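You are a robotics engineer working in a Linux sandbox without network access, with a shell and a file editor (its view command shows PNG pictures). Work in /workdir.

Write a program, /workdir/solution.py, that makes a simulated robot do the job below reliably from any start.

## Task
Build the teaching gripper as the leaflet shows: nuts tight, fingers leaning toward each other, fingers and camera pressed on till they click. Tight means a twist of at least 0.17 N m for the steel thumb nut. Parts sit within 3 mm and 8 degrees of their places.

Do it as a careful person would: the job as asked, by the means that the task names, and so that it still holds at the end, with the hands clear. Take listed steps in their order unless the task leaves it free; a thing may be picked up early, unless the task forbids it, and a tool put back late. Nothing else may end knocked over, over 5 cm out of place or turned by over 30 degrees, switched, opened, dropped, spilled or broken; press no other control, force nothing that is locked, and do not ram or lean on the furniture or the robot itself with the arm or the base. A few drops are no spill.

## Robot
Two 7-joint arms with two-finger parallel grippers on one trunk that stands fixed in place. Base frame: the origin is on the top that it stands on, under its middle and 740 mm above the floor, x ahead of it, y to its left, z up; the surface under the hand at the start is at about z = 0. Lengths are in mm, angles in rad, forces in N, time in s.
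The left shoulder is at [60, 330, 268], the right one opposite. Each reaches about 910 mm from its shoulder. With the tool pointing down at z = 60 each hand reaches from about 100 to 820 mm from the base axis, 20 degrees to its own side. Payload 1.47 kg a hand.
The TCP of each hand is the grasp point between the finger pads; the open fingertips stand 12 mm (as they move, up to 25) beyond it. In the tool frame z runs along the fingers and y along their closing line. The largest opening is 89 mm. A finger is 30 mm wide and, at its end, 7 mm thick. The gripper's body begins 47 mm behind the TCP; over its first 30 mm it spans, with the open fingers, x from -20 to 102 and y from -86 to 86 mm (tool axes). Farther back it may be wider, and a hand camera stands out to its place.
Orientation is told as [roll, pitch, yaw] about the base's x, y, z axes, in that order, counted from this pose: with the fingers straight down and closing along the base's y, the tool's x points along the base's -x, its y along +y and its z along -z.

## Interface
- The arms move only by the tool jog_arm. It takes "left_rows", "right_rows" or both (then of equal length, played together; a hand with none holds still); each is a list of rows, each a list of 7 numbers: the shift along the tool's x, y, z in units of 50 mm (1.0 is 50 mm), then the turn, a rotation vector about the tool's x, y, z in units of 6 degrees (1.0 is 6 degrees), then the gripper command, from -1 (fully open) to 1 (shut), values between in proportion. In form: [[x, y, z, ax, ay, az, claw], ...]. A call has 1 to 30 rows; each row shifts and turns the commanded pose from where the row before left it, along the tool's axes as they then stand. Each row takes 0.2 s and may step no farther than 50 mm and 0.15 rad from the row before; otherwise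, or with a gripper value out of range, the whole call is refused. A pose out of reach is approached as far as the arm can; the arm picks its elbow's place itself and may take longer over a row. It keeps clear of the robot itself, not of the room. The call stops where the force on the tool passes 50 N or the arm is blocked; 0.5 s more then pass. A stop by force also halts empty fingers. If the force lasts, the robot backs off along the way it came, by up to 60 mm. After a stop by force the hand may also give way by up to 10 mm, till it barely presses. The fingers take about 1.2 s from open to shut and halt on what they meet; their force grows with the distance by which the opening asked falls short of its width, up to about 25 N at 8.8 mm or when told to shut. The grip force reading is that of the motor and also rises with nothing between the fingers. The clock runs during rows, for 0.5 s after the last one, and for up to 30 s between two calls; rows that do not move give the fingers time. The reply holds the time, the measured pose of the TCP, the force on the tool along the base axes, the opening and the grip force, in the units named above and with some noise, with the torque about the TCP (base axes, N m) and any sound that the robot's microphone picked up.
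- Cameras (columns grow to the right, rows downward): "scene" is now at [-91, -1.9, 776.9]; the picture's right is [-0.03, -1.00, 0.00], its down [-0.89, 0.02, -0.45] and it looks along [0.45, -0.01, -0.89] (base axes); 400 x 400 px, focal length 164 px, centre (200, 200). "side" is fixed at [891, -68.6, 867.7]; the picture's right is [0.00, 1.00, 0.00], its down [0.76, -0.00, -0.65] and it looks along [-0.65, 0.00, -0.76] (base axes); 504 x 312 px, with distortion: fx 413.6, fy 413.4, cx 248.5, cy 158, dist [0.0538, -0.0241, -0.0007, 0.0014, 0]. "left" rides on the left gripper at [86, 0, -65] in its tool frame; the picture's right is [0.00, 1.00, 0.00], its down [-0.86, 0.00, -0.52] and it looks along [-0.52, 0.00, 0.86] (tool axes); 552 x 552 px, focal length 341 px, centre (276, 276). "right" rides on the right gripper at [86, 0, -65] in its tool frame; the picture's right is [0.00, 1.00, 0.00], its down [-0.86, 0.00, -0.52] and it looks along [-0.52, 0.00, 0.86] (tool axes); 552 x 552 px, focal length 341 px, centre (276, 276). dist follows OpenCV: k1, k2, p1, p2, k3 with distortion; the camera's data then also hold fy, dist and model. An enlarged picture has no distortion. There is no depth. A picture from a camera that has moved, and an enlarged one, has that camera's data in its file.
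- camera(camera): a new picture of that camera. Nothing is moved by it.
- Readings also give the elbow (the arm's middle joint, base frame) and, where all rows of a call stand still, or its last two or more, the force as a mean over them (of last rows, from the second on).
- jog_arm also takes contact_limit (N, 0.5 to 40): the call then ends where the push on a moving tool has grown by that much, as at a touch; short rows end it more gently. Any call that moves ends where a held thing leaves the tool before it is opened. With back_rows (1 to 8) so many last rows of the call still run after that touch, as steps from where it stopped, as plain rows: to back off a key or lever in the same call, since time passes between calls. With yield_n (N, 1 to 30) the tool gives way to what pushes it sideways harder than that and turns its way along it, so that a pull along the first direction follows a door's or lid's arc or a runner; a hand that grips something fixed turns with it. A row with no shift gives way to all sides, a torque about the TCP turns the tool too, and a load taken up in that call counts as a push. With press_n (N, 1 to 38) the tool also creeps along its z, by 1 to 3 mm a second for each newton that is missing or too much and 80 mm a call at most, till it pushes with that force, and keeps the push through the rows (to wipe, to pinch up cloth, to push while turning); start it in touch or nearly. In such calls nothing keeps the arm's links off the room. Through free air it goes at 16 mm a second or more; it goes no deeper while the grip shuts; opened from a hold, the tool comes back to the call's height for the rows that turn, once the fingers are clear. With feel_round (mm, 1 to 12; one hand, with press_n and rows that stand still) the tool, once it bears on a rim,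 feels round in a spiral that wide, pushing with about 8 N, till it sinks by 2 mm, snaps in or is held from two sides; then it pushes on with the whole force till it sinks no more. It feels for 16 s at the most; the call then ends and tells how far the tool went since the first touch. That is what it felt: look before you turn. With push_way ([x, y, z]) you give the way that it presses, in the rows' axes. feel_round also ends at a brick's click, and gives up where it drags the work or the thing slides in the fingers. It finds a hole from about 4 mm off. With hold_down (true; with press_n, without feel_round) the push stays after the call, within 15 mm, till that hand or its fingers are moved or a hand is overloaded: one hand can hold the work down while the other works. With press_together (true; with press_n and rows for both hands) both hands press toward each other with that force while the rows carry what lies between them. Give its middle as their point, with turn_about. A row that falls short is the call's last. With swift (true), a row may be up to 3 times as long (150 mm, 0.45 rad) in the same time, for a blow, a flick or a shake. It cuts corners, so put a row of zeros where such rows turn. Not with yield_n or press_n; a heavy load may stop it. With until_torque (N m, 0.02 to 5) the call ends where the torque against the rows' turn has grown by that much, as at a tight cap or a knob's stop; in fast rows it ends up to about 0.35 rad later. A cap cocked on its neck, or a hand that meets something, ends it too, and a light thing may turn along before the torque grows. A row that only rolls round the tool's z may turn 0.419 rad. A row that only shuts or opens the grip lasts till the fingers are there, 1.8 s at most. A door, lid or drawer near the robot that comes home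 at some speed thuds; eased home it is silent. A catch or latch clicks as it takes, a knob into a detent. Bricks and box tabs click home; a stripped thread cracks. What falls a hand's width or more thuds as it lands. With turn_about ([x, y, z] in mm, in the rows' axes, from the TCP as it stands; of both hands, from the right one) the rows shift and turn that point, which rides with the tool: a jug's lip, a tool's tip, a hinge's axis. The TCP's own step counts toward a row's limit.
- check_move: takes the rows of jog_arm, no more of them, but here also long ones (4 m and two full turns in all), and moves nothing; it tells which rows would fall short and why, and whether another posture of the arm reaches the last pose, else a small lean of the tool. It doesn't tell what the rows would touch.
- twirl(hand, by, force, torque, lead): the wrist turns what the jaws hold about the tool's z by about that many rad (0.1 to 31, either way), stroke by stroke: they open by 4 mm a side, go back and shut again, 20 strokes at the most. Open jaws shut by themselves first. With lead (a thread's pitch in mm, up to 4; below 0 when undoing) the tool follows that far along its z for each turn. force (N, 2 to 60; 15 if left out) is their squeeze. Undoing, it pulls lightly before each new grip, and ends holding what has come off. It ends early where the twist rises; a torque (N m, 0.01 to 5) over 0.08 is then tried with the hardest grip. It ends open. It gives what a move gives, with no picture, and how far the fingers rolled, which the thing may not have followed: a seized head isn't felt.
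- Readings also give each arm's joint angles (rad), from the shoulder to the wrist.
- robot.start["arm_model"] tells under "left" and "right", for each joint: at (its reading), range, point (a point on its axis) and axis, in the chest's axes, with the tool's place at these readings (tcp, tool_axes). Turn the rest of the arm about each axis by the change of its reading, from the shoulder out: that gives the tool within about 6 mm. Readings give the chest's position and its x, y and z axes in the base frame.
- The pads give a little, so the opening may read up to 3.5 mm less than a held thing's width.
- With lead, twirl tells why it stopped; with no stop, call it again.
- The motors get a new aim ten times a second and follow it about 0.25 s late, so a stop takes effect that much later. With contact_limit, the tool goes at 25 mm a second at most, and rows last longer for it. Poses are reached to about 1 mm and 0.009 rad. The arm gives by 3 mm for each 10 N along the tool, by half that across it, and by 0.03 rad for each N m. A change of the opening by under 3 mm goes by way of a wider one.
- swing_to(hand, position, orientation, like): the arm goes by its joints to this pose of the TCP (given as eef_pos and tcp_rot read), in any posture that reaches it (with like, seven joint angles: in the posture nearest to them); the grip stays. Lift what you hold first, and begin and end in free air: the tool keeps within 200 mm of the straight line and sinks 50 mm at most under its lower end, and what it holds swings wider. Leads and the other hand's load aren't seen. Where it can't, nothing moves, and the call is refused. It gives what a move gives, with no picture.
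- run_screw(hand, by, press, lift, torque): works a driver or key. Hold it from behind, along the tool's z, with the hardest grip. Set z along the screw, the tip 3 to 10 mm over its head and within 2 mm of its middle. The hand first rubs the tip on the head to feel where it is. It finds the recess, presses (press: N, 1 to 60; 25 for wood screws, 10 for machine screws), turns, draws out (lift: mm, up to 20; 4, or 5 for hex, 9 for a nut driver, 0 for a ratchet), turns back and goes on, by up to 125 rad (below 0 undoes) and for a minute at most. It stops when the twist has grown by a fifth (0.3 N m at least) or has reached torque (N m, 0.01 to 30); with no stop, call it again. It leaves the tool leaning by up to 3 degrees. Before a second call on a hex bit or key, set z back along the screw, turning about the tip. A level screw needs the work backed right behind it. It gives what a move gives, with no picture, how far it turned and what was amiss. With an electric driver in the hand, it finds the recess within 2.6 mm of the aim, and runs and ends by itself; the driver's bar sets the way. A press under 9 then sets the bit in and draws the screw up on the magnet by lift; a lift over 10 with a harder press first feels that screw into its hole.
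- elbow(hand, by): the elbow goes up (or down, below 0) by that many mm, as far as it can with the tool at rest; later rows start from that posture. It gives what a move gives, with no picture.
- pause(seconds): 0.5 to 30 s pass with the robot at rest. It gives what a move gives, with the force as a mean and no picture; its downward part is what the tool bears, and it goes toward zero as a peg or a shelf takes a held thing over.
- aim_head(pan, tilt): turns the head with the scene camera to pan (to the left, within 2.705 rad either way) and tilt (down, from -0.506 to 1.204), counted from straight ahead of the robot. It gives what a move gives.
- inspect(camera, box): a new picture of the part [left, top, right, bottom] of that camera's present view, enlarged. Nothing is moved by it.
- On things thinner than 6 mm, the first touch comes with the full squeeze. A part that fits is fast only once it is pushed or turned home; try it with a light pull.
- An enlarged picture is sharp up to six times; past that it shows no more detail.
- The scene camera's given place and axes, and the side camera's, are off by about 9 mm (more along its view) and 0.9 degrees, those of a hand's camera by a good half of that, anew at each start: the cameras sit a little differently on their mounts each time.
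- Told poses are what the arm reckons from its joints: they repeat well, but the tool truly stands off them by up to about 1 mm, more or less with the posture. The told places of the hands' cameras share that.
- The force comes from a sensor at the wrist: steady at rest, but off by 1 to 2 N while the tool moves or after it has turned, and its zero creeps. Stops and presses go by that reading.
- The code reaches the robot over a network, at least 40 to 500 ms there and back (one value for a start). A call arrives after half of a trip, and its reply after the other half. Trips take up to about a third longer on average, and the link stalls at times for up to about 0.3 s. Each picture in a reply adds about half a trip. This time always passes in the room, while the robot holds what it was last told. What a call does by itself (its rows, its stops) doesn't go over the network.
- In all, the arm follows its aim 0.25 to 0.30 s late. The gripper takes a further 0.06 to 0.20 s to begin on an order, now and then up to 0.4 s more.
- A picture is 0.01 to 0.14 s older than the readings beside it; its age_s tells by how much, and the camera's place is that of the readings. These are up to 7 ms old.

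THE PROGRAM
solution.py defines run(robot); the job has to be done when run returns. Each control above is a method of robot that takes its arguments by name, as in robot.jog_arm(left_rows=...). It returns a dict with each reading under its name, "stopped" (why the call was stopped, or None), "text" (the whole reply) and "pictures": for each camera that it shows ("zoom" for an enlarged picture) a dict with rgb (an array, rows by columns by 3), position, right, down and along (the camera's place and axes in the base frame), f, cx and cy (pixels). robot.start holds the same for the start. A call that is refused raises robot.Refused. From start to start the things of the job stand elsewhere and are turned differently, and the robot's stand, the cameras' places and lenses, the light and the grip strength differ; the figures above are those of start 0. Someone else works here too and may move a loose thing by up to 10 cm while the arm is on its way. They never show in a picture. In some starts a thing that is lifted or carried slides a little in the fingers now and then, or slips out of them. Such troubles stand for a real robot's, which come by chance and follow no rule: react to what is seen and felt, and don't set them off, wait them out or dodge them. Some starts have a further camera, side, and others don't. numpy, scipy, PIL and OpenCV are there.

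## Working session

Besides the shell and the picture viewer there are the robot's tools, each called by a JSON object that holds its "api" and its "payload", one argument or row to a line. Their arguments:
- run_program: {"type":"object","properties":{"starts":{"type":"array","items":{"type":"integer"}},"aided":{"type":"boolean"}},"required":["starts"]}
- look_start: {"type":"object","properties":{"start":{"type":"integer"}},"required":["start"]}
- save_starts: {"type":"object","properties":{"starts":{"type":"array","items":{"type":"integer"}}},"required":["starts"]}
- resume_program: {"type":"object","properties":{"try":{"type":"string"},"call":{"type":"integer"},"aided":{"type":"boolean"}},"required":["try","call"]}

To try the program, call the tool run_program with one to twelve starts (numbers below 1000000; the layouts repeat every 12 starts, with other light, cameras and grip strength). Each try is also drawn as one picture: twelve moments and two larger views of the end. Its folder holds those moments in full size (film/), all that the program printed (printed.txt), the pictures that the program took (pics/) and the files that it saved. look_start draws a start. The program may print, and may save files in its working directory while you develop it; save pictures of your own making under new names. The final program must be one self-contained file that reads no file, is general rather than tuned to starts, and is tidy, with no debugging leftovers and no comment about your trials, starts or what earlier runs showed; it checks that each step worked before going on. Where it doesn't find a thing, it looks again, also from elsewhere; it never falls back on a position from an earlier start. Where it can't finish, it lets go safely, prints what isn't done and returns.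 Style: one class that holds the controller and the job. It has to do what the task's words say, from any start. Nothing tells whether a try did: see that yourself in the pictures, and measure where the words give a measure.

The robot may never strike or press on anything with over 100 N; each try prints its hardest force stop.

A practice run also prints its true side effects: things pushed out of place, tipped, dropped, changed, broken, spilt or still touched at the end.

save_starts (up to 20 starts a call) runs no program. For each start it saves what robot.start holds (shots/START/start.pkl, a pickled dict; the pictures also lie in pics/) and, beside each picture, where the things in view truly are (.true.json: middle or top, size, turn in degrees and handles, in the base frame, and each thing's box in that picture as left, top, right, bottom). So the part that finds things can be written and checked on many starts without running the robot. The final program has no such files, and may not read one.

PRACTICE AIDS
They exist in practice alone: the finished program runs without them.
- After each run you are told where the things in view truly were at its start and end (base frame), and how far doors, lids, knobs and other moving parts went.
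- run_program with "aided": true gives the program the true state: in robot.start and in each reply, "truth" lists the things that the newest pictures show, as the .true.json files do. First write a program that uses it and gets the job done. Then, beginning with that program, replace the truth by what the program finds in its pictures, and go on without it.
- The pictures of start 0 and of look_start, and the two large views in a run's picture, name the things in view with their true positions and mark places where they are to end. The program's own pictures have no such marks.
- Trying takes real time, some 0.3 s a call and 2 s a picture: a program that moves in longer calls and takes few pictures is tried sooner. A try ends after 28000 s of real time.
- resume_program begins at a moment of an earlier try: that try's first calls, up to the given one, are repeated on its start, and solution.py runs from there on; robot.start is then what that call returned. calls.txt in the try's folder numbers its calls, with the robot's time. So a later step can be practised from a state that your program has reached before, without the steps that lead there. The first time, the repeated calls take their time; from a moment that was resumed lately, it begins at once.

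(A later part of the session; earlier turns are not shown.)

{"api": "run_program", "payload": {
  "starts": [1,6],
  "aided": true
}}

```text
start 1: the program ran to its end; ended at 1764 s after 968 calls; force stops 0; side effects: none; picture: runs/009_start1/film.png
truly, at the start (base frame, mm): brass pinion middle [279.0, 158.0, 6.0], turned -103.0 degrees; toothed rack middle [206.0, 316.0, 20.0], turned -83.0 degrees; toothed rack middle [275.0, 247.0, 20.0], turned -89.0 degrees; spacer middle [100.0, -42.0, 7.0], turned -95.0 degrees; spacer middle [219.0, -187.0, 7.0], turned -77.0 degrees; spacer middle [174.0, -150.0, 7.0], turned -122.0 degrees; spacer middle [294.0, -217.0, 7.0], turned -109.0 degrees; slotted cover middle [421.0, -212.0, 19.0], turned -83.0 degrees; rubber tip middle [186.0, -77.0, 12.0], turned -74.0 degrees; rubber tip middle [241.0, -61.0, 12.0], turned -66.0 degrees; steel thumb nut middle [333.0, -174.0, 8.0], turned -126.0 degrees; steel thumb nut middle [180.0, -257.0, 8.0], turned -58.0 degrees; steel thumb nut middle [275.0, -284.0, 8.0], turned -76.0 degrees; steel thumb nut middle [195.0, -359.0, 8.0], turned -105.0 degrees; gripper finger middle [459.0, 124.0, 34.0], turned -96.0 degrees; gripper finger middle [389.0, 289.0, 34.0], turned -108.0 degrees
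truly, at the end (base frame, mm): brass pinion middle [330.0, 0.0, 51.0], turned -12.0 degrees; toothed rack middle [206.0, 316.0, 20.0], turned -83.0 degrees; toothed rack middle [317.0, -15.0, 65.0], turned -90.0 degrees; spacer middle [100.0, -42.0, 7.0], turned -95.0 degrees; spacer middle [357.0, -93.0, 51.0], turned -54.0 degrees; spacer middle [303.0, -93.0, 51.0], turned 56.0 degrees; spacer middle [357.0, 92.0, 51.0], turned -136.0 degrees; slotted cover middle [330.0, 0.0, 60.0], turned -90.0 degrees; rubber tip middle [186.0, -77.0, 12.0], turned -74.0 degrees; rubber tip middle [241.0, -61.0, 12.0], turned -66.0 degrees; steel thumb nut middle [357.0, -93.0, 71.0], turned -165.0 degrees; steel thumb nut middle [180.0, -257.0, 8.0], turned -58.0 degrees; steel thumb nut middle [303.0, -93.0, 71.0], turned -111.0 degrees; steel thumb nut middle [195.0, -359.0, 8.0], turned -105.0 degrees; gripper finger middle [330.0, -47.0, 105.0], turned -90.0 degrees; gripper finger middle [389.0, 289.0, 34.0], turned -108.0 degrees
 1197, in fetch
    plan, _ = self.plan(thing, step, SIDES)
              ~~~~~~~~~^^^^^^^^^^^^^^^^^^^^
  File "solution.py", line 1393, in g
    try: r = fn(self, *a, **k)
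             ~~^^^^^^^^^^^^^^^
  File "solution.py", line 1184, in plan
    plan = plan_move({hand: self.arms[hand] for hand in hands}, *thing, [self.seat(step)], fitting, bodies)
                                                                         ~~~~~~~~~^^^^^^
  File "solution.py", line 919, in seat
    return self.assembly()[step.support].pose @ step.seat
           ~~~~~~~~~~~~~~~^^^^^^^^^^^^^^
KeyError: 'rack 2'

start 6: the program ran to its end; ended at 1250 s after 478 calls; force stops 0; side effects: none; picture: runs/009_start6/film.png
truly, at the start (base frame, mm): brass pinion middle [166.0, 142.0, 6.0], turned -101.0 degrees; toothed rack middle [168.0, 297.0, 20.0], turned -75.0 degrees; toothed rack middle [289.0, 293.0, 20.0], turned -77.0 degrees; spacer middle [125.0, -85.0, 7.0], turned -61.0 degrees; spacer middle [224.0, -178.0, 7.0], turned -115.0 degrees; spacer middle [286.0, -114.0, 7.0], turned -77.0 degrees; spacer middle [264.0, -187.0, 7.0], turned -86.0 degrees; slotted cover middle [406.0, -328.0, 19.0], turned -83.0 degrees; rubber tip middle [228.0, -58.0, 12.0], turned -82.0 degrees; rubber tip middle [217.0, 82.0, 12.0], turned -106.0 degrees; steel thumb nut middle [124.0, -159.0, 8.0], turned -96.0 degrees; steel thumb nut middle [140.0, -211.0, 8.0], turned -118.0 degrees; steel thumb nut middle [326.0, -166.0, 8.0], turned -118.0 degrees; steel thumb nut middle [284.0, -316.0, 8.0], turned -71.0 degrees; gripper finger middle [444.0, 175.0, 34.0], turned -115.0 degrees; gripper finger middle [501.0, 266.0, 34.0], turned -59.0 degrees
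truly, at the end (base frame, mm): brass pinion middle [330.0, 0.0, 51.0], turned 145.0 degrees; toothed rack middle [168.0, 297.0, 20.0], turned -75.0 degrees; toothed rack middle [317.0, -16.0, 65.0], turned -90.0 degrees; spacer middle [357.0, -93.0, 51.0], turned -37.0 degrees; spacer middle [357.0, 93.0, 51.0], turned -114.0 degrees; spacer middle [303.0, 94.0, 51.0], turned 4.0 degrees; spacer middle [303.0, -93.0, 51.0], turned 94.0 degrees; slotted cover middle [330.0, 0.0, 60.0], turned 90.0 degrees; rubber tip middle [228.0, -58.0, 12.0], turned -82.0 degrees; rubber tip middle [217.0, 82.0, 12.0], turned -106.0 degrees; steel thumb nut middle [303.0, 93.0, 71.0], turned -94.0 degrees; steel thumb nut middle [140.0, -211.0, 8.0], turned -118.0 degrees; steel thumb nut middle [357.0, -93.0, 71.0], turned -134.0 degrees; steel thumb nut middle [303.0, -93.0, 71.0], turned -72.0 degrees; gripper finger middle [330.0, -48.0, 105.0], turned -90.0 degrees; gripper finger middle [501.0, 266.0, 34.0], turned -59.0 degrees
 1197, in fetch
    plan, _ = self.plan(thing, step, SIDES)
              ~~~~~~~~~^^^^^^^^^^^^^^^^^^^^
  File "solution.py", line 1393, in g
    try: r = fn(self, *a, **k)
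             ~~^^^^^^^^^^^^^^^
  File "solution.py", line 1184, in plan
    plan = plan_move({hand: self.arms[hand] for hand in hands}, *thing, [self.seat(step)], fitting, bodies)
                                                                         ~~~~~~~~~^^^^^^
  File "solution.py", line 919, in seat
    return self.assembly()[step.support].pose @ step.seat
           ~~~~~~~~~~~~~~~^^^^^^^^^^^^^^
KeyError: 'rack 2'
```

```bash
cd /workdir; wc runs/009*/log.txt; sed -n 1,125p runs/009_start6/log.txt | cut -c1-250 | grep -v "inspect\|>travel\|>review"
```

```text
  1573  35815 214377 runs/009_start1/log.txt
  1025  22117 131713 runs/009_start6/log.txt
  2598  57932 346090 total
>prepare
  >park
      #1 swing_to like=[-0.91, -0.46, -0.26, 2.17, -0.12, 1.42, -2.0] t3 [169.8, 660.2, 329.8] [  0.1   0.2 130. ] F[1.3, -0.7, -1.8] M[0.08, 0.2, 0.03] op 88.7 gf 0.2 
  >park
      #2 swing_to like=[-0.91, -0.46, -0.26, 2.17, -0.12, 1.42, -2.0] t6 [170.4, -660.0, 330.0] [  -0.2    0.1 -129.8] F[0.3, -0.5, 0.6] M[0.16, 0.01, -0.04] op 88.7 gf 0.1 
  #3 aim_head pan=0.0 tilt=1.1 t7 [170.5, -660.0, 329.9] [  -0.3    0.  -129.7] F[0.1, -0.7, 0.3] M[0.19, -0.01, -0.04] op 88.7 gf 0.0 
  #4 camera camera=scene 
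  >find_base
  <find_base (view, Fit([328.0 6.1 58.8 -0.0 -0.0 0.8] sc 0.83 seen 1.00 n 1288)) 
  >find_leaflet view
  <find_leaflet Fit([539.5 30.0 -0.6 0.0 -0.0 2.7] sc 0.66 seen 1.00 n 597) 
  >calibrate
      #6 swing_to like=[0.83, -0.16, 0.36, 2.34, -0.38, 0.97, 1.75] t15 [273.0, 24.9, 194.1] [  0.   21.2 160. ] F[-0.2, -0.2, 0.6] M[0.12, -0.04, -0.04] op 88.7 gf 0.0 
    #7 camera camera=right 
      #8 swing_to like=[0.83, -0.12, 0.05, 2.24, 0.01, 1.02, -0.35] t19 [331.4, -3.7, 205.8] [   0.     0.  -109.9] F[-0.2, -0.5, 0.5] M[0.14, -0.07, -0.03] op 88.7 gf 0.1 
    #9 camera camera=right 
      #10 swing_to like=[0.58, 0.13, 0.04, 1.98, 0.31, 1.26, -2.3] t23 [386.7, -18.1, 193.8] [  0.1  20.9 -19.8] F[-0.3, -0.4, -0.2] M[0.07, -0.02, 0.0] op 88.7 gf 0.0 
    #11 camera camera=right 
    FIT1 calibrate other Fit([272.5 24.4 195.2 -0.1 21.2 160.0] sc 0.71 seen 0.66 n 346) moved [-0.47 -0.48  1.1 ] [ 0.06 -0.    0.08]
    FIT2 calibrate other Fit([332.1 -3.8 206.9 -0.1 -0.0 -109.8] sc 0.68 seen 0.66 n 346) moved [ 0.65 -0.1   1.11] [0.01 0.1  0.06]
    FIT3 calibrate other Fit([387.1 -17.6 194.9 0.1 20.9 -19.8] sc 0.69 seen 0.66 n 346) moved [0.39 0.49 1.1 ] [-0.06  0.    0.09]
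  <calibrate ((view, ((other, [273.0 24.9 194.1 0.0 21.2 160.0]), (other, [273.0 24.9 194.1 0.0 21.2 160.0]))), (view, ((other, [331.4 -3.7 205.8 0.0 0.0 -109.9]), (other, [331.4 -3.7 205.8 0.0 0.0 -109.9]))), (view, ((other, [386.7 -18.1 193.8 0.1 2
  >find_leaflet view
  <find_leaflet Fit([526.2 14.7 2.8 -0.0 -0.1 2.0] sc 0.77 seen 1.00 n 597) 
  >survey
    >park
        #12 swing_to like=[-0.91, -0.46, -0.26, 2.17, -0.12, 1.42, -2.0] t28 [171.3, -660.0, 329.9] [  -0.1   -0.1 -130. ] F[0.1, -1.1, 0.8] M[0.25, -0.01, -0.03] op 88.7 gf 0.2 
    <review None cpu 3
  <survey None cpu 13
  LOOSE [('camera', 339, 191), ('rack', 289, 293), ('rack', 168, 296), ('nut', 326, -167), ('nut', 124, -160), ('spacer', 224, -178), ('nut', 284, -315), ('nut', 141, -211), ('spacer', 264, -187), ('finger', 445, 174), ('finger', 501, 266), ('cover',
  >park
  >calibrate
      #19 swing_to like=[0.94, -0.19, 0.24, 2.38, -0.39, 0.97, 1.75] t48 [273.3, -12.6, 192.8] [  -0.2   21.  -160.3] F[2.1, -0.1, -1.6] M[0.03, 0.21, 0.06] op 88.7 gf 0.0 
    #20 camera camera=left 
      #21 swing_to like=[0.74, -0.1, 0.14, 2.23, 0.02, 1.01, -0.35] t52 [333.1, -2.8, 202.3] [ -0.1   0.  109.8] F[1.0, -0.7, -1.4] M[0.09, 0.14, 0.02] op 88.7 gf 0.1 
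    #22 camera camera=left 
      #23 swing_to like=[0.57, 0.12, 0.05, 2.0, 0.31, 1.25, -2.3] t56 [383.1, 19.4, 192.7] [-0.3 20.9 19.9] F[0.0, 0.1, -0.4] M[-0.03, 0.02, -0.01] op 88.7 gf 0.1 
    #24 camera camera=left 
    FIT4 calibrate other Fit([273.2 -11.9 193.1 -0.0 21.0 -160.6] sc 0.72 seen 0.68 n 360) moved [-0.09  0.67  0.29] [-0.13 -0.03 -0.29]
    FIT5 calibrate other Fit([333.8 -2.8 202.5 0.1 -0.0 109.6] sc 0.72 seen 0.68 n 361) moved [0.73 0.02 0.17] [-0.06  0.22 -0.22]
    FIT6 calibrate other Fit([383.2 18.7 193.0 -0.1 20.9 19.6] sc 0.72 seen 0.68 n 361) moved [ 0.09 -0.72  0.26] [ 0.14  0.03 -0.29]
  <calibrate ((view, ((other, [273.3 -12.6 192.8 -0.2 21.0 -160.3]), (other, [273.3 -12.6 192.8 -0.2 21.0 -160.3]))), (view, ((other, [333.1 -2.8 202.3 -0.1 0.0 109.8]), (other, [333.1 -2.8 202.3 -0.1 0.0 109.8]))), (view, ((other, [383.1 19.4 192.7 
  <review None cpu 4
<prepare True cpu 29
LOOSE [('camera', 340, 192), ('rack', 289, 293), ('rack', 168, 296), ('nut', 326, -167), ('nut', 124, -160), ('spacer', 224, -179), ('nut', 284, -315), ('nut', 141, -211), ('spacer', 264, -187), ('finger', 446, 174), ('finger', 501, 266), ('cover', 4
>fetch pinion
  >plan (pinion, [167.7 142.6 -0.1 -0.0 -0.0 15.0]) pinion {left,right}
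  <plan ((2.41, right, ([0.0 0.0 26.4 0.0 0.0 0.0], 39.20, 49.20, 0.51), [167.7 142.6 26.3 0.0 -0.0 -87.9], [329.9 -0.5 70.8 -0.0 0.1 154.0]), True) 
  >park
      #25 swing_to like=[-0.91, -0.46, -0.26, 2.17, -0.12, 1.42, -2.0] t70 [169.0, 660.4, 330.1] [ -0.1   0.2 130.1] F[1.2, -0.6, -1.4] M[0.09, 0.19, 0.02] op 88.7 gf 0.2 
    #26 swing_to like=[1.02, 0.04, 0.3, 2.27, 0.02, 0.75, -0.3] t73 [171.3, 122.7, 147.7] [  0.1   4.8 -87.9] F[-0.1, -0.2, 0.5] M[0.1, -0.06, -0.04] op 88.7 gf 0.0 
  #27 camera camera=right 
  >plan (pinion, [166.5 141.8 -0.1 -0.0 0.0 15.4]) pinion (right)
  <plan ((2.40, right, ([0.0 0.0 26.4 0.0 0.0 0.0], 39.20, 49.20, 0.51), [166.5 141.9 26.3 -0.0 -0.0 -87.5], [330.1 -0.8 70.2 0.0 0.1 154.4]), True) 
  >pick (pinion, [166.5 141.8 -0.1 -0.0 0.0 15.4]) (2.40, right, ([0.0 0.0 26.4 0.0 0.0 0.0], 39.20, 49.20, 0.51), [166.5 141.9 26.3 -0.0 -0.0 -87.5], [330.1 -0.8 70.2 0.0 0.1 154.4]) view
      #28 swing_to like=[1.13, 0.27, 0.23, 2.17, -0.09, 0.71, -0.2] t79 [166.6, 141.7, 81.4] [  0.1  -0.1 -87.4] F[0.1, -0.2, 0.5] M[0.1, -0.01, -0.02] op 88.7 gf 0.0 
    #29 jog_arm right_rows=3 t81 [166.7, 141.7, 81.4] [  0.1  -0.1 -87.4] F[0.03, -0.37, 0.51] M[0.1, -0.05, -0.02] op 49.0 gf 0.1 right joints allow a turn about the tool's z of: [3.491, -3.491] NEWKEYS {"right joints allow a turn about the tool's z
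         truth [('pinion', [166.0, 142.0, 6.0], -101.0, 0)]
    FIT7 pick pinion Fit([166.7 141.7 -0.7 -0.0 -0.0 15.3] sc 0.75 seen 1.00 n 512) moved [ 0.21 -0.14 -0.58] [-0.02 -0.01 -0.08]
    FIT8 pick pinion Fit([166.7 141.8 -0.6 -0.0 0.0 15.3] sc 0.64 seen 1.00 n 1076) moved [ 0.19 -0.07 -0.45] [-0.01 -0.   -0.1 ]
    #31 jog_arm right_rows=2 t83 [166.7, 141.3, 65.3] [  0.1  -0.1 -87.3] F[0.2, 0.0, 0.4] M[0.06, 0.0, -0.02] op 49.0 gf 0.2 right joints allow a turn about the tool's z of: [3.84, -3.491]
    #32 jog_arm right_rows=10 contact_limit=8 t86 [165.9, 141.7, 25.7] [  0.1  -0.1 -87.4] F[-0.1, -0.3, 0.1] M[0.05, -0.01, 0.0] op 49.0 gf 0.1 right joints allow a turn about the tool's z of: [3.84, -3.491]
    #33 jog_arm right_rows=3 t87 [165.9, 141.6, 25.8] [  0.   -0.1 -87.7] F[-0.37, -0.61, 0.4] M[0.05, -0.02, 0.01] op 38.8 gf 24.6 right joints allow a turn about the tool's z of: [3.84, -3.491]
    #34 jog_arm right_rows=7 t89 [166.3, 141.6, 87.7] [  0.1  -0.1 -87.7] F[-0.1, -0.1, -1.1] M[0.02, -0.01, -0.01] op 38.8 gf 24.6 right joints allow a turn about the tool's z of: [3.316, -3.491]
    >still_holds ([0.0 0.0 26.4 0.0 0.0 0.0], 39.20, 49.20, 0.51)
  <pick True 
<fetch (2.40, right, ([0.0 0.0 26.4 0.0 0.0 0.0], 39.20, 49.20, 0.51), [166.5 141.9 26.3 -0.0 -0.0 -87.5], [330.1 -0.8 70.2 0.0 0.1 154.4]) cpu 6
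>place pinion (2.40, right, ([0.0 0.0 26.4 0.0 0.0 0.0], 39.20, 49.20, 0.51), [166.5 141.9 26.3 -0.0 -0.0 -87.5], [330.1 -0.8 70.2 0.0 0.1 154.4])
    #35 jog_arm right_rows=4 t91 [166.5, 141.5, 127.7] [  0.1  -0.1 -87.7] F[-0.3, -0.6, -0.4] M[0.09, -0.04, 0.0] op 38.8 gf 24.7 right joints allow a turn about the tool's z of: [3.316, -3.491]
    #36 swing_to like=[-0.68, 0.07, 1.57, 2.35, -0.09, 0.79, 1.4] t94 [330.1, -1.5, 127.2] [  0.3   0.  154.3] F[-0.2, -0.1, -0.3] M[0.05, -0.05, -0.02] op 38.8 gf 25.3 
    #37 jog_arm right_rows=3 t96 [329.6, -1.3, 100.2] [ -0.2   0.2 154.4] F[-0.5, -0.4, -0.7] M[0.09, -0.08, 0.0] op 38.8 gf 25.2 right joints allow a turn about the tool's z of: [1.571, -5.236]
  >still_holds ([0.0 0.0 26.4 0.0 0.0 0.0], 39.20, 49.20, 0.51)
  >measure_held
         truth [('pinion', [330.0, -1.0, 80.0], 142.0, 0)]
    FIT9 measure_held pinion Fit([-0.2 0.0 -26.5 0.1 -0.1 103.0] sc 0.85 seen 0.93 n 418) moved [-0.05  0.01 -0.13] [0.05 0.1  0.14]
  <measure_held True 
  >measure_support pinion
         truth [('pinion', [330.0, -1.0, 80.0], 142.0, 0)]
    FIT10 measure_support base Fit([329.6 -0.2 44.3 -0.0 0.0 0.1] sc 0.83 seen 0.19 n 232) moved [-0.48  0.6   0.48] [ 0.    0.08 -0.01]
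  <measure_support [329.6 -0.2 44.3 -0.0 0.0 0.1] 
  >settle [329.5 -0.1 86.3 -0.0 -0.1 154.3]
    #40 jog_arm right_rows=4 t98 [328.7, -0.6, 86.1] [  0.1  -0.3 154.3] F[-0.1, -0.5, -0.5] M[0.1, -0.03, -0.01] op 38.8 gf 24.5 right joints allow a turn about the tool's z of: [1.571, -5.236]
    #41 jog_arm right_rows=5 t100 [330.5, -0.1, 86.3] [ -0.1   0.2 154.3] F[-0.5, -0.6, -0.7] M[0.12, -0.08, -0.01] op 38.8 gf 25.5 right joints allow a turn about the tool's z of: [1.571, -5.236]
    #42 jog_arm right_rows=5 t101 [329.2, -0.0, 85.8] [  0.1  -0.3 154.3] F[-0.1, -0.3, -0.7] M[0.07, -0.02, -0.01] op 38.8 gf 24.9 right joints allow a turn about the tool's z of: [1.571, -5.236]
    #43 jog_arm right_rows=5 t103 [329.0, 0.3, 86.6] [  0.1  -0.3 154.3] F[-0.3, -0.3, -0.3] M[0.07, -0.06, -0.01] op 38.8 gf 24.8 right joints allow a turn about the tool's z of: [1.571, -5.236]
  >insert pinion [329.5 -0.1 70.8 -0.0 -0.1 154.3] (2.40, right, ([0.0 0.0 26.4 0.0 0.0 0.0], 39.20, 49.20, 0.51), [166.5 141.9 26.3 -0.0 -0.0 -87.5], [330.1 -0.8 70.2 0.0 0.1 154.4])
    #44 jog_arm right_rows=11 contact_limit=4 t106 [329.2, 0.5, 71.0] [  0.1  -0.3 154.3] F[0.0, 0.0, -0.2] M[0.01, -0.03, 0.01] op 38.8 gf 24.7 right joints allow a turn about the tool's z of: [1.571, -5.236] | stopped in row 10 (right hand): the fo
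    >let_go
      #45 jog_arm right_rows=3 t107 [329.2, 0.5, 71.0] [  0.1  -0.3 154.3] F[-0.15, 0.14, -0.22] M[-0.01, -0.03, 0.0] op 47.3 gf 0.0 right joints allow a turn about the tool's z of: [1.571, -5.236]
      #46 jog_arm right_rows=6 t109 [329.6, 0.2, 145.9] [  0.   -0.3 154.3] F[0.3, -0.3, -0.1] M[0.04, 0.03, 0.0] op 47.3 gf 0.1 right joints allow a turn about the tool's z of: [2.443, -4.363]
         truth [('pinion', [330.0, 0.0, 51.0], 141.0, 0)]
```

```bash
cd /workdir; cat > dev/sec.sh <<'E'
#!/bin/bash
# sec.sh run "start regex" "end regex" [width]
sed -E 's/(left|right) joints allow a turn about the tool.s z of: \[[^]]*\]//; s/jog_arm (left|right)_rows=/j/' /workdir/runs/$1/log.txt | awk -v a="$2" -v b="$3" '$0~a{p=1; print; next} p&&$0~b{p=0} p' | grep -v "inspect\|>travel\|>review\|>still\|>park\|camera camera" | sed 's/^ *//' | cut -c1-${4:-220}
E
chmod +x dev/sec.sh; dev/sec.sh 009_start6 ">insert" ">let_go" 420 | sed -E 's/^(>insert [a-z0-9 ]*\[[^]]*\]).*/\1/'
```

```text
>insert pinion [329.5 -0.1 70.8 -0.0 -0.1 154.3]
#44 j11 contact_limit=4 t106 [329.2, 0.5, 71.0] [  0.1  -0.3 154.3] F[0.0, 0.0, -0.2] M[0.01, -0.03, 0.01] op 38.8 gf 24.7  | stopped in row 10 (right hand): the force on the tool changed by as much as was asked; the commanded pose now lies on the row's line, as far along as the tool got  STOP:stopped in row 10 (right hand): the forc NEWKEYS {'stopped in row 10 (right hand)': "the force on the tool changed by as much
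>insert rack 1 [330.4 -50.2 83.0 -0.2 -0.1 -179.9]
#66 j10 contact_limit=4 t145 [331.0, -50.5, 83.8] [  -0.3    0.1 -179.8] F[-0.3, 0.0, 0.6] M[0.0, -0.04, 0.0] op 16.0 gf 25.0  | stopped in row 9 (right hand): the force on the tool changed by as much as was asked; the commanded pose now lies on the row's line, as far along as the tool got  STOP:stopped in row 9 (right hand): the force NEWKEYS {'stopped in row 9 (right hand)': "the force on the tool changed by as muc
>insert spacer 1 [357.4 -94.4 73.1 -0.0 -0.1 119.7]
#222 j20 contact_limit=4 t305 [356.8, -94.2, 101.4] [ -0.4   0.1 119.3] F[-0.2, 0.6, 0.4] M[-0.02, 0.03, 0.0] op 15.0 gf 24.8  | stopped in row 5 (left hand): the force on the tool changed by as much as was asked; the commanded pose now lies on the row's line, as far along as the tool got  STOP:stopped in row 5 (left hand): the force  NEWKEYS {'stopped in row 5 (left hand)': "the force on the tool changed by as much 
#223 j5 press_n=10 feel_round=3 push_way=[-0.0, 0.01, 1.0] t311 [356.5, -93.2, 71.9] [ -0.2   0.4 119.3] F[-0.72, 0.97, 5.15] M[0.02, 0.03, 0.0] op 15.0 gf 24.9  | the left tool went since the first touch: [-0.5, 0.9, -13.2] | stopped in row 5 (left hand): it sank and bears again, or is held from two sides; the commanded pose is now the measured one  STOP:stopped in row 5 (left hand): it sank an NEWKEYS {'the left to
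>insert spacer 2 [302.9 -101.4 71.7 0.1 0.0 -90.3]
#244 j20 contact_limit=4 t358 [303.0, -101.4, 84.8] [  0.2   0.2 -90.6] F[-0.2, -0.3, 0.7] M[0.06, -0.03, 0.0] op 16.0 gf 24.7  | stopped in row 13 (left hand): the force on the tool changed by as much as was asked; the commanded pose now lies on the row's line, as far along as the tool got  STOP:stopped in row 13 (left hand): the force NEWKEYS {'stopped in row 13 (left hand)': "the force on the tool changed by as mu
>insert spacer 3 [356.9 99.6 71.8 -0.1 -0.3 89.7]
#264 j20 contact_limit=4 t399 [357.4, 99.2, 101.2] [-0.2 -0.4 89.6] F[0.0, -0.1, 0.3] M[0.02, 0.02, 0.0] op 15.0 gf 25.3  | stopped in row 4 (left hand): the force on the tool changed by as much as was asked; the commanded pose now lies on the row's line, as far along as the tool got  STOP:stopped in row 4 (left hand): the force  NEWKEYS {'stopped in row 4 (left hand)': "the force on the tool changed by as much as wa
#265 j5 press_n=10 feel_round=3 push_way=[0.01, 0.0, 1.0] t406 [357.0, 101.2, 70.9] [ 0.3  0.7 89.6] F[-0.71, 0.28, 6.13] M[-0.01, 0.03, 0.0] op 15.0 gf 25.1  | the left tool went since the first touch: [-0.8, 3.0, -30.4] | stopped in row 5 (left hand): it sank and bears again, or is held from two sides; the commanded pose is now the measured one  STOP:stopped in row 5 (left hand): it sank an
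>insert spacer 4 [306.3 89.0 73.2 -0.1 -0.2 134.7]
#289 j19 contact_limit=4 t451 [306.3, 89.4, 101.7] [ -0.2  -0.4 135. ] F[-0.4, 0.4, 0.5] M[-0.02, -0.01, 0.0] op 16.0 gf 24.8  | stopped in row 4 (left hand): the force on the tool changed by as much as was asked; the commanded pose now lies on the row's line, as far along as the tool got  STOP:stopped in row 4 (left hand): the force 
#290 j5 press_n=10 feel_round=3 push_way=[0.01, 0.0, 1.0] t460 [305.7, 91.1, 72.3] [  0.4   0.4 134.2] F[-1.51, 0.6, 5.9] M[-0.04, 0.02, -0.01] op 16.0 gf 24.6  | the left tool went since the first touch: [-0.4, 1.5, 0.0] | stopped in row 5 (left hand): it sank and bears again, or is held from two sides; the commanded pose is now the measured one  STOP:stopped in row 5 (left hand): it sank an
>insert cover [329.9 -0.9 65.5 -0.1 0.2 -89.7]
#313 j18 contact_limit=4 t507 [330.0, -0.6, 66.0] [ -0.2   0.1 -89.8] F[-0.4, 0.0, 0.4] M[0.04, 0.04, -0.02] op 79.9 gf 24.6  | stopped in row 18 (right hand): the force on the tool changed by as much as was asked; the commanded pose now lies on the row's line, as far along as the tool got  STOP:stopped in row 18 (right hand): the forc NEWKEYS {'stopped in row 18 (right hand)': "the force on the tool changed by as mu
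>insert nut 1 [356.8 -93.2 91.9 -0.1 0.1 119.7]
#335 j11 contact_limit=4 t545 [356.6, -93.5, 98.1] [  0.1  -0.2 119.7] F[-0.3, -0.2, 0.4] M[0.0, -0.03, -0.01] op 23.5 gf 25.1  | stopped in row 8 (left hand): the force on the tool changed by as much as was asked; the commanded pose now lies on the row's line, as far along as the tool got  STOP:stopped in row 8 (left hand): the force  NEWKEYS {'stopped in row 8 (left hand)': "the force on the tool changed by as much
#336 twirl by=31 torque=0.25 lead=1.0 t608 [356.5, -92.7, 95.4] [  0.6  -0.2 -70.9] F[-2.03, 1.04, 2.06] M[-0.15, -0.28, -0.03] op 36.4 gf 0.1 fingers rolled: 19.024 | strokes: 7 NEWKEYS {'fingers rolled': 19.024, 'strokes': 7}
#337 twirl by=31 torque=0.25 lead=1.0 t669 [356.9, -93.8, 92.2] [  0.4  -0.2 -71.4] F[-1.98, 1.23, 1.93] M[-0.17, -0.31, -0.05] op 35.7 gf 0.1 fingers rolled: 15.708 | strokes: 6
#338 twirl by=31 torque=0.25 lead=1.0 t702 [356.9, -93.6, 91.8] [-0.2  0.  88.4] F[-0.15, 0.19, 0.01] M[-0.06, -0.02, -0.01] op 35.7 gf 0.1 fingers rolled: 3.176 | strokes: 4 | stopped: the twist at the wrist rose to the torque asked for  STOP:the twist at the wrist rose to the torqu
>insert nut 2 [302.6 -92.5 91.6 -0.1 0.3 119.6]
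#368 j11 contact_limit=4 t751 [302.4, -92.7, 98.4] [ -0.1   0.6 119.6] F[0.1, -0.4, -0.4] M[-0.01, 0.02, -0.01] op 23.5 gf 24.8  | stopped in row 7 (left hand): the force on the tool changed by as much as was asked; the commanded pose now lies on the row's line, as far along as the tool got  STOP:stopped in row 7 (left hand): the force  NEWKEYS {'stopped in row 7 (left hand)': "the force on the tool changed by as muc
#369 twirl by=31 torque=0.25 lead=1.0 t814 [302.9, -92.3, 96.0] [ -0.8  -0.2 -70.6] F[-2.2, 1.1, 2.21] M[-0.13, -0.33, -0.03] op 35.7 gf 0.0 fingers rolled: 19.024 | strokes: 7
#370 twirl by=31 torque=0.25 lead=1.0 t875 [303.0, -93.6, 94.1] [ -0.4   0.8 -71.1] F[-2.37, 0.94, 2.18] M[-0.16, -0.36, -0.04] op 35.7 gf 0.1 fingers rolled: 15.708 | strokes: 6
#371 twirl by=31 torque=0.25 lead=1.0 t917 [303.0, -93.4, 92.8] [ 0.5  0.1 59.7] F[-0.6, 0.21, 0.64] M[-0.02, -0.12, -0.02] op 35.7 gf 0.0 fingers rolled: 3.665 | strokes: 5 | stopped: the twist at the wrist rose to the torque asked for  STOP:the twist at the wrist rose to the torqu
>insert nut 4 [303.2 92.6 91.4 -0.0 -0.2 134.7]
#450 j11 contact_limit=4 t1038 [302.8, 92.8, 97.4] [ -0.2  -0.2 134.4] F[0.1, -0.1, 0.1] M[0.06, 0.03, -0.01] op 23.5 gf 25.5  | stopped in row 7 (left hand): the force on the tool changed by as much as was asked; the commanded pose now lies on the row's line, as far along as the tool got  STOP:stopped in row 7 (left hand): the force 
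#451 twirl by=31 torque=0.25 lead=1.0 t1099 [303.3, 92.6, 93.7] [ -0.3  -0.7 -25.5] F[-1.76, 0.93, 1.62] M[-0.14, -0.28, -0.01] op 36.4 gf 0.1 fingers rolled: 18.5 | strokes: 7
#452 twirl by=31 torque=0.25 lead=1.0 t1160 [302.7, 93.1, 90.9] [ -0.7  -0.3 -25.7] F[-1.81, 0.99, 1.69] M[-0.11, -0.25, -0.02] op 35.4 gf 0.1 fingers rolled: 15.708 | strokes: 6
#453 twirl by=31 torque=0.25 lead=1.0 t1205 [302.7, 92.8, 88.3] [  0.3   0.7 157.5] F[-0.14, 0.11, -0.14] M[-0.06, -0.02, 0.0] op 35.4 gf 0.2 fingers rolled: 4.869 | strokes: 6 | stopped: the twist at the wrist rose to the torque asked for  STOP:the twist at the wrist rose to the torqu
>insert finger 1 [330.6 -51.5 98.1 0.1 -0.1 89.9]
#474 j12 contact_limit=4 t1243 [330.6, -51.8, 98.9] [ 0.3 -0.2 89.9] F[-0.3, 0.2, -0.6] M[0.0, -0.02, 0.0] op 22.1 gf 25.0  | heard: snap | stopped in row 11 (left hand): the force on the tool changed by as much as was asked; the commanded pose now lies on the row's line, as far along as the tool got  STOP:stopped in row 11 (left hand): the force NEWKEYS {'heard': 'snap', 'stopped in row 11 (left hand)': "the force o
#475 j10 contact_limit=25 t1245 [330.5, -52.9, 98.6] [ 0.1 -0.2 89.8] F[-6.1, 6.9, 21.7] M[0.29, 0.36, -0.01] op 22.1 gf 25.5 
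```

```bash
cd /workdir; grep -h "FIT.*\(measure\|insert\)" runs/009_start6/log.txt | sed 's/^ *//' | cut -c1-170; grep -n "REFUSED\|False\|None$" runs/009_start6/log.txt | cut -c1-300 | head -30
```

```text
FIT9 measure_held pinion Fit([-0.2 0.0 -26.5 0.1 -0.1 103.0] sc 0.85 seen 0.93 n 418) moved [-0.05  0.01 -0.13] [0.05 0.1  0.14]
FIT10 measure_support base Fit([329.6 -0.2 44.3 -0.0 0.0 0.1] sc 0.83 seen 0.19 n 232) moved [-0.48  0.6   0.48] [ 0.    0.08 -0.01]
FIT11 insert pinion Fit([329.5 0.2 44.4 -0.5 0.0 -102.7] sc 0.74 seen 0.97 n 503) moved [ 0.29 -0.19 -0.12] [0.2  0.29 0.03]
FIT14 measure_held rack Fit([0.7 0.1 -38.7 -0.2 -0.0 -180.0] sc 0.81 seen 0.75 n 484) moved [ 0.35  0.12 -0.12] [0.24 0.05 0.01]
FIT15 measure_support base Fit([329.6 -0.2 44.3 0.0 0.0 0.1] sc 0.75 seen 0.48 n 585) moved [-0.57  0.59  0.46] [0.04 0.05 0.01]
FIT16 insert rack Fit([330.5 -50.7 46.7 -0.0 1.5 0.2] sc 0.57 seen 0.63 n 433) moved [ 0.08 -0.25  1.55] [-0.1   1.67 -0.02]
FIT19 measure_held spacer Fit([1.4 0.1 -28.2 -0.1 -0.0 -90.0] sc 0.94 seen 0.66 n 54) moved [1.13 0.1  0.45] [-0.02  0.11  0.  ]
FIT20 measure_support base Fit([330.1 -0.1 44.8 -0.0 -0.1 -0.3] sc 0.72 seen 0.35 n 426) moved [0.13 0.43 0.37] [ 0.01 -0.01  0.04]
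FIT21 insert spacer Fit([356.5 -92.6 43.4 -0.6 -0.3 30.1] sc 0.89 seen 0.54 n 51) moved [ 0.56 -0.38 -0.21] [-0.02 -0.05  0.79]
FIT24 measure_held spacer Fit([-7.9 0.1 -27.4 -0.0 -0.1 -90.0] sc 0.94 seen 0.73 n 62) moved [ 0.66  0.13 -0.25] [-0.06  0.    0.  ]
FIT25 measure_support base Fit([330.6 -0.6 44.3 0.0 -0.0 -0.3] sc 0.87 seen 0.17 n 202) moved [ 0.67 -0.13 -0.06] [0.02 0.02 0.01]
FIT26 insert spacer Fit([303.5 -93.4 56.7 -0.1 -0.3 178.0] sc 0.90 seen 0.85 n 88) moved [ 0.21 -0.   -0.79] [-0.15  0.42 -1.4 ]
FIT29 measure_held spacer Fit([-7.1 0.1 -27.5 -0.4 0.0 -90.0] sc 0.94 seen 0.66 n 54) moved [1.37 0.12 0.94] [ 0.03  0.38 -0.  ]
FIT30 measure_support base Fit([329.3 -0.2 44.3 -0.0 -0.0 -0.3] sc 0.83 seen 0.22 n 238) moved [-0.61  0.28 -0.11] [-0.02  0.04  0.03]
FIT31 insert spacer Fit([357.4 92.3 44.1 -1.1 -0.1 1.2] sc 0.94 seen 0.52 n 51) moved [ 0.72 -1.45  0.53] [ 0.01 -0.43  1.63]
FIT34 measure_held spacer Fit([4.8 0.1 -28.4 -0.2 0.2 -60.0] sc 0.95 seen 0.75 n 64) moved [ 0.89  0.08 -0.1 ] [ 0.06  0.26 -0.01]
FIT35 measure_support base Fit([329.3 -0.8 44.8 -0.0 -0.0 -0.3] sc 0.83 seen 0.26 n 293) moved [-0.63 -0.25  0.43] [ 0.01  0.06 -0.02]
FIT36 insert spacer Fit([302.2 93.8 43.0 -0.3 0.5 72.9] sc 0.88 seen 0.48 n 48) moved [-0.11 -0.36 -0.88] [ 0.2  -0.01 -1.32]
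FIT39 measure_held cover Fit([-0.1 0.0 -8.7 0.2 0.1 -90.2] sc 0.87 seen 0.66 n 308) moved [0.18 0.04 0.24] [ 0.09 -0.24 -0.16]
FIT40 measure_support base Fit([330.0 -0.8 43.8 -0.0 -0.0 0.1] sc 0.96 seen 0.02 n 26) moved [-0.16 -0.01 -0.09] [ 0.    0.01 -0.  ]
FIT41 insert cover Fit([330.2 -1.0 56.9 -0.0 0.0 180.0] sc 0.94 seen 0.42 n 217) moved [ 0.24 -0.46 -0.35] [ 0.16 -0.18 -0.01]
FIT44 measure_held nut Fit([0.5 0.1 -29.0 -0.0 0.0 -120.0] sc 0.68 seen 0.81 n 132) moved [0.27 0.08 0.03] [ 0.03 -0.01 -0.01]
FIT45 measure_support base Fit([330.1 0.3 44.8 -0.0 -0.1 -0.3] sc 0.71 seen 0.27 n 326) moved [0.13 0.81 0.36] [-0.02 -0.02 -0.  ]
FIT46 insert nut Fit([356.6 -94.5 65.9 0.1 0.5 -4.2] sc 0.63 seen 1.00 n 186) moved [ 0.42 -1.48 -3.23] [-0.07  0.28 -3.92]
FIT49 measure_held nut Fit([-0.0 0.2 -29.1 0.2 -0.0 -90.0] sc 0.68 seen 0.81 n 134) moved [ 0.08  0.15 -0.16] [-0.03 -0.25  0.01]
FIT50 measure_support base Fit([330.2 0.1 44.6 -0.0 -0.1 -0.3] sc 0.80 seen 0.12 n 125) moved [0.23 0.61 0.16] [ 0.01 -0.07 -0.02]
FIT51 insert nut Fit([302.3 -94.3 65.8 -0.0 -0.0 31.4] sc 0.67 seen 1.00 n 186) moved [-0.14 -1.23 -3.51] [0.21 0.24 1.77]
FIT54 measure_held nut Fit([0.0 0.1 -28.5 -0.2 -0.1 -105.0] sc 0.74 seen 0.81 n 134) moved [ 0.28  0.13 -0.04] [-0.03  0.22 -0.  ]
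FIT55 measure_support base Fit([329.5 -0.5 44.9 0.0 -0.1 -0.3] sc 0.87 seen 0.07 n 73) moved [-0.41 -0.04  0.44] [0.06 0.   0.01]
FIT56 insert nut Fit([303.8 92.3 63.8 -0.9 -1.0 30.4] sc 0.70 seen 1.00 n 186) moved [ 1.14 -0.56 -5.13] [-0.5  -1.11  0.99]
FIT59 measure_held finger Fit([0.2 0.1 -27.7 -0.2 -0.1 -90.2] sc 0.87 seen 0.53 n 157) moved [0.11 0.1  0.12] [-0.09  0.17 -0.21]
FIT60 measure_support rack Fit([330.4 -51.3 45.4 -0.1 0.0 -0.3] sc 0.88 seen 0.16 n 111) moved [ 0.75 -0.81  0.96] [-0.04  0.11  0.04]
FIT61 insert finger Fit([330.3 -52.4 71.7 0.1 -0.0 -0.4] sc 0.85 seen 0.77 n 245) moved [-0.05  0.21  0.77] [ 0.03 -0.04 -0.02]
188:    #70 swing_to {'like': [1.21, 0.78, 0.17, 1.03, 0.04, 1.43, 1.05]} REFUSED it found no way there; nothing moved
190:    #72 swing_to {'like': [1.21, 0.78, 0.17, 1.03, 0.04, 1.43, 1.05]} REFUSED it found no way there; nothing moved
192:    #74 swing_to {'like': [1.21, 0.78, 0.16, 1.0, 0.04, 1.46, 1.05]} REFUSED it found no way there; nothing moved
194:    #76 swing_to {'like': [1.22, 0.78, 0.14, 0.93, 0.05, 1.52, 1.05]} REFUSED it found no way there; nothing moved
198:  <travel False 
200:    #80 swing_to {'like': [1.12, 0.6, 0.23, 1.34, 0.05, 1.21, 1.55]} REFUSED it found no way there; nothing moved
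202:    #82 swing_to {'like': [1.14, 0.59, 0.22, 1.3, 0.06, 1.26, 1.55]} REFUSED it found no way there; nothing moved
204:    #84 swing_to {'like': [1.15, 0.58, 0.2, 1.25, 0.07, 1.32, 1.55]} REFUSED it found no way there; nothing moved
208:  <travel False 
210:    #88 swing_to {'like': [1.17, 0.46, 0.17, 1.57, 0.09, 1.03, 2.05]} REFUSED it found no way there; nothing moved
212:    #90 swing_to {'like': [1.19, 0.44, 0.15, 1.54, 0.1, 1.08, 2.05]} REFUSED it found no way there; nothing moved
214:    #92 swing_to {'like': [1.2, 0.43, 0.13, 1.5, 0.11, 1.13, 2.05]} REFUSED it found no way there; nothing moved
216:    #94 swing_to {'like': [1.22, 0.42, 0.1, 1.45, 0.12, 1.18, 2.05]} REFUSED it found no way there; nothing moved
218:    #96 swing_to {'like': [1.25, 0.42, 0.07, 1.4, 0.13, 1.24, 2.05]} REFUSED it found no way there; nothing moved
220:    #98 swing_to {'like': [1.12, 0.43, 0.24, 1.35, 0.05, 1.29, 2.1]} REFUSED it found no way there; nothing moved
222:    #100 swing_to {'like': [1.14, 0.43, 0.22, 1.28, 0.06, 1.35, 2.1]} REFUSED it found no way there; nothing moved
224:    #102 swing_to {'like': [1.17, 0.44, 0.19, 1.21, 0.07, 1.41, 2.1]} REFUSED it found no way there; nothing moved
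228:  <travel False 
233:    #106 swing_to {'like': [1.21, 0.78, 0.17, 1.03, 0.04, 1.43, 1.05]} REFUSED it found no way there; nothing moved
235:    #108 swing_to {'like': [1.22, 0.78, 0.15, 0.96, 0.05, 1.49, 1.05]} REFUSED it found no way there; nothing moved
237:    #110 swing_to {'like': [1.23, 0.79, 0.13, 0.89, 0.06, 1.56, 1.05]} REFUSED it found no way there; nothing moved
241:  <travel False 
243:    #114 swing_to {'like': [1.12, 0.6, 0.23, 1.34, 0.05, 1.21, 1.55]} REFUSED it found no way there; nothing moved
245:    #116 swing_to {'like': [1.14, 0.59, 0.22, 1.3, 0.06, 1.26, 1.55]} REFUSED it found no way there; nothing moved
247:    #118 swing_to {'like': [1.15, 0.58, 0.2, 1.25, 0.07, 1.32, 1.55]} REFUSED it found no way there; nothing moved
251:  <travel False 
253:    #122 swing_to {'like': [1.17, 0.46, 0.17, 1.57, 0.09, 1.03, 2.05]} REFUSED it found no way there; nothing moved
255:    #124 swing_to {'like': [1.19, 0.44, 0.15, 1.54, 0.1, 1.08, 2.05]} REFUSED it found no way there; nothing moved
257:    #126 swing_to {'like': [1.2, 0.43, 0.13, 1.5, 0.11, 1.13, 2.05]} REFUSED it found no way there; nothing moved
259:    #128 swing_to {'like': [1.22, 0.42, 0.1, 1.45, 0.12, 1.18, 2.05]} REFUSED it found no way there; nothing moved
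```

View /workdir/runs/009_start6/film.png

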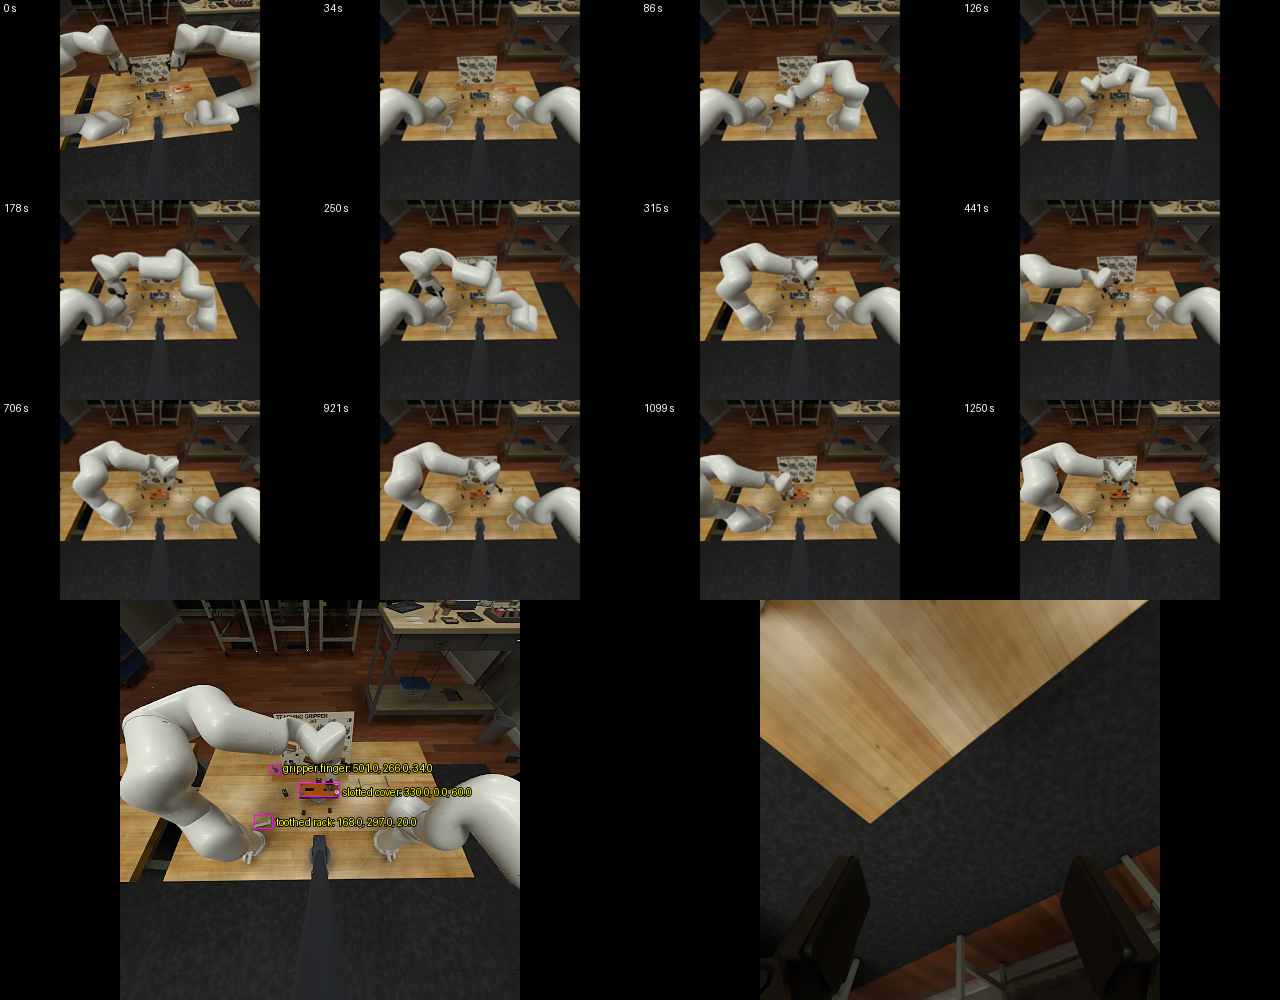

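```bash
cd /workdir; for r in 009_start6 009_start1; do echo $r; grep ">travel\|<travel\|>fetch\|<plan\|<pick F\|<place F" runs/$r/log.txt | sed 's/^ *//' | awk '/^>travel/{t=$0; next} /^<travel/{print "FAIL " t; next} /^<plan/{print $1,$2,$3; next} {print}' | awk '!s[$0]++' | tr '\n' ';' | cut -c1-3500; echo; done; grep -h "REFUSED" runs/009*/log.txt | sed 's/.*REFUSED//' | sort | uniq -c; grep -ho "STOP:.*" runs/009*/log.txt | cut -c1-45| sed 's/row [0-9]*//' | sort | uniq -c; grep -ho "heard: [a-z, ]*" runs/009*/log.txt | sort | uniq -c
```

```text
009_start6
>fetch pinion;<plan ((2.41, right,;<plan ((2.40, right,;>fetch rack 1;<plan ((2.65, right,;>fetch rack 2;<plan ((2.99, right,;FAIL >travel [201.3 302.1 189.7 0.0 -10.0 -164.5];FAIL >travel [199.9 285.0 189.7 0.0 -10.0 165.5];FAIL >travel [190.1 270.9 189.7 0.0 -10.0 135.5];>fetch spacer 1;<plan ((2.81, left,;<plan ((2.80, left,;>fetch spacer 2;<plan ((3.87, left,;<plan ((3.86, left,;>fetch spacer 3;<plan ((3.73, left,;<plan ((3.71, left,;>fetch spacer 4;<plan ((3.45, left,;>fetch cover;<plan ((1.36, right,;<plan ((1.33, right,;>fetch nut 1;<plan ((2.25, left,;<plan ((2.27, left,;>fetch nut 2;<plan ((2.19, left,;<plan ((2.18, left,;FAIL >travel [123.0 -159.5 83.1 0.0 0.0 98.0] [123.0 -159.5 28.1 0.0 0.0 98.0];<pick False ;<plan ((2.79, left,;<plan ((2.78, left,;>fetch nut 3;<plan ((2.09, left,;<plan ((2.08, left,;FAIL >travel [123.2 -159.6 83.1 0.0 0.0 97.2] [123.2 -159.6 28.1 0.0 0.0 97.2];FAIL >travel [109.7 -143.7 141.1 0.0 5.0 127.2];FAIL >travel [122.7 -159.3 83.2 0.0 -0.0 104.6] [122.7 -159.3 28.2 0.0 -0.0 104.6];FAIL >travel [116.3 -139.4 141.2 0.0 5.0 104.6];FAIL >travel [123.0 -159.7 83.1 0.0 0.0 96.6] [123.0 -159.7 28.1 0.0 0.0 96.6];FAIL >travel [109.7 -143.7 141.1 0.0 5.0 126.6];FAIL >travel [123.0 -159.3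 83.2 0.0 -0.0 104.5] [123.0 -159.3 28.2 0.0 -0.0 104.5];>fetch nut 4;<plan ((2.15, left,;FAIL >travel [116.7 -139.5 141.2 0.0 5.0 104.5];<plan ((2.16, left,;>fetch finger 1;<plan ((1.62, left,;>fetch finger 2;

009_start1
>fetch pinion;<plan ((2.70, left,;>fetch rack 1;<plan ((2.60, right,;<plan ((2.77, right,;>fetch rack 2;<plan ((2.95, right,;FAIL >travel [214.3 257.3 174.4 0.0 20.0 -83.0];<plan ((2.94, right,;FAIL >travel [223.5 281.0 93.4 -0.0 -0.0 -82.8] [223.4 280.9 38.4 -0.0 -0.0 -82.8];<pick False ;FAIL >travel [214.3 256.0 174.3 0.0 20.0 -82.8];FAIL >travel [223.3 281.6 93.4 -0.0 -0.0 -82.9] [223.3 281.6 38.4 -0.0 -0.0 -82.9];FAIL >travel [214.2 256.7 174.3 -0.0 20.0 -82.9];FAIL >travel [223.5 281.3 93.4 -0.0 -0.0 -82.8] [223.5 281.3 38.4 -0.0 -0.0 -82.8];FAIL >travel [214.4 256.4 174.3 0.0 20.0 -82.8];FAIL >travel [223.4 281.4 93.4 -0.0 -0.0 -82.8] [223.4 281.4 38.4 -0.0 -0.0 -82.8];>fetch spacer 1;<plan ((3.07, left,;<plan ((3.09, left,;>fetch spacer 2;<plan ((4.08, left,;<plan ((4.07, left,;<plan ((3.91, left,;<plan ((3.84, left,;>fetch spacer 3;<plan ((3.42, left,;FAIL >travel [103.1 -34.7 82.7 -0.0 -0.0 65.0] [103.1 -34.7 27.7 -0.0 -0.0 65.0];<plan ((3.77, left,;>fetch spacer 4;<plan ((2.81, left,;<plan ((2.82, left,;FAIL >travel [99.8 -42.1 82.6 0.0 0.0 64.3] [99.8 -42.1 27.6 0.0 0.0 64.3];FAIL >travel [99.4 -42.1 82.7 -0.0 -0.0 124.9] [99.4 -42.1 27.7 -0.0 -0.0 124.9];FAIL >travel [100.1 -42.0 82.5 0.0 -0.0 73.5] [100.0 -41.9 27.5 0.0 -0.0 73.5];FAIL >travel [99.9 -41.9 82.7 -0.0 -0.0 77.2] [99.9 -41.9 27.7 -0.0 -0.0 77.2];>fetch cover;<plan ((1.44, right,;<plan ((1.43, right,;>fetch nut 1;<plan ((2.23, left,;<plan ((2.26, left,;>fetch nut 2;<plan ((2.52, left,;<plan ((2.51, left,;>fetch nut 3;<plan ((2.36, left,;FAIL >travel [170.4 -200.7 131.1 0.0 20.0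 100.4];FAIL >travel [191.8 -260.3 143.1 0.0 -10.0 160.4];FAIL >travel [199.8 -203.4 131.1 0.0 20.0 70.4];FAIL >travel [192.0 -253.9 143.1 0.0 -10.0 -169.6];>fetch nut 4;<plan ((2.32, left,;>fetch finger 1;<plan ((1.69, left,;<plan ((1.67, left,;>fetch finger 2;

    400  it found no way there; nothing moved
      3 STOP:stopped in  (left hand): it sank an
      8 STOP:stopped in  (left hand): the force
      8 STOP:stopped in  (left hand): the force 
      4 STOP:stopped in  (right hand): the forc
      1 STOP:stopped in  (right hand): the force
      5 STOP:the twist at the wrist rose to the torqu
      2 heard: snap 
```

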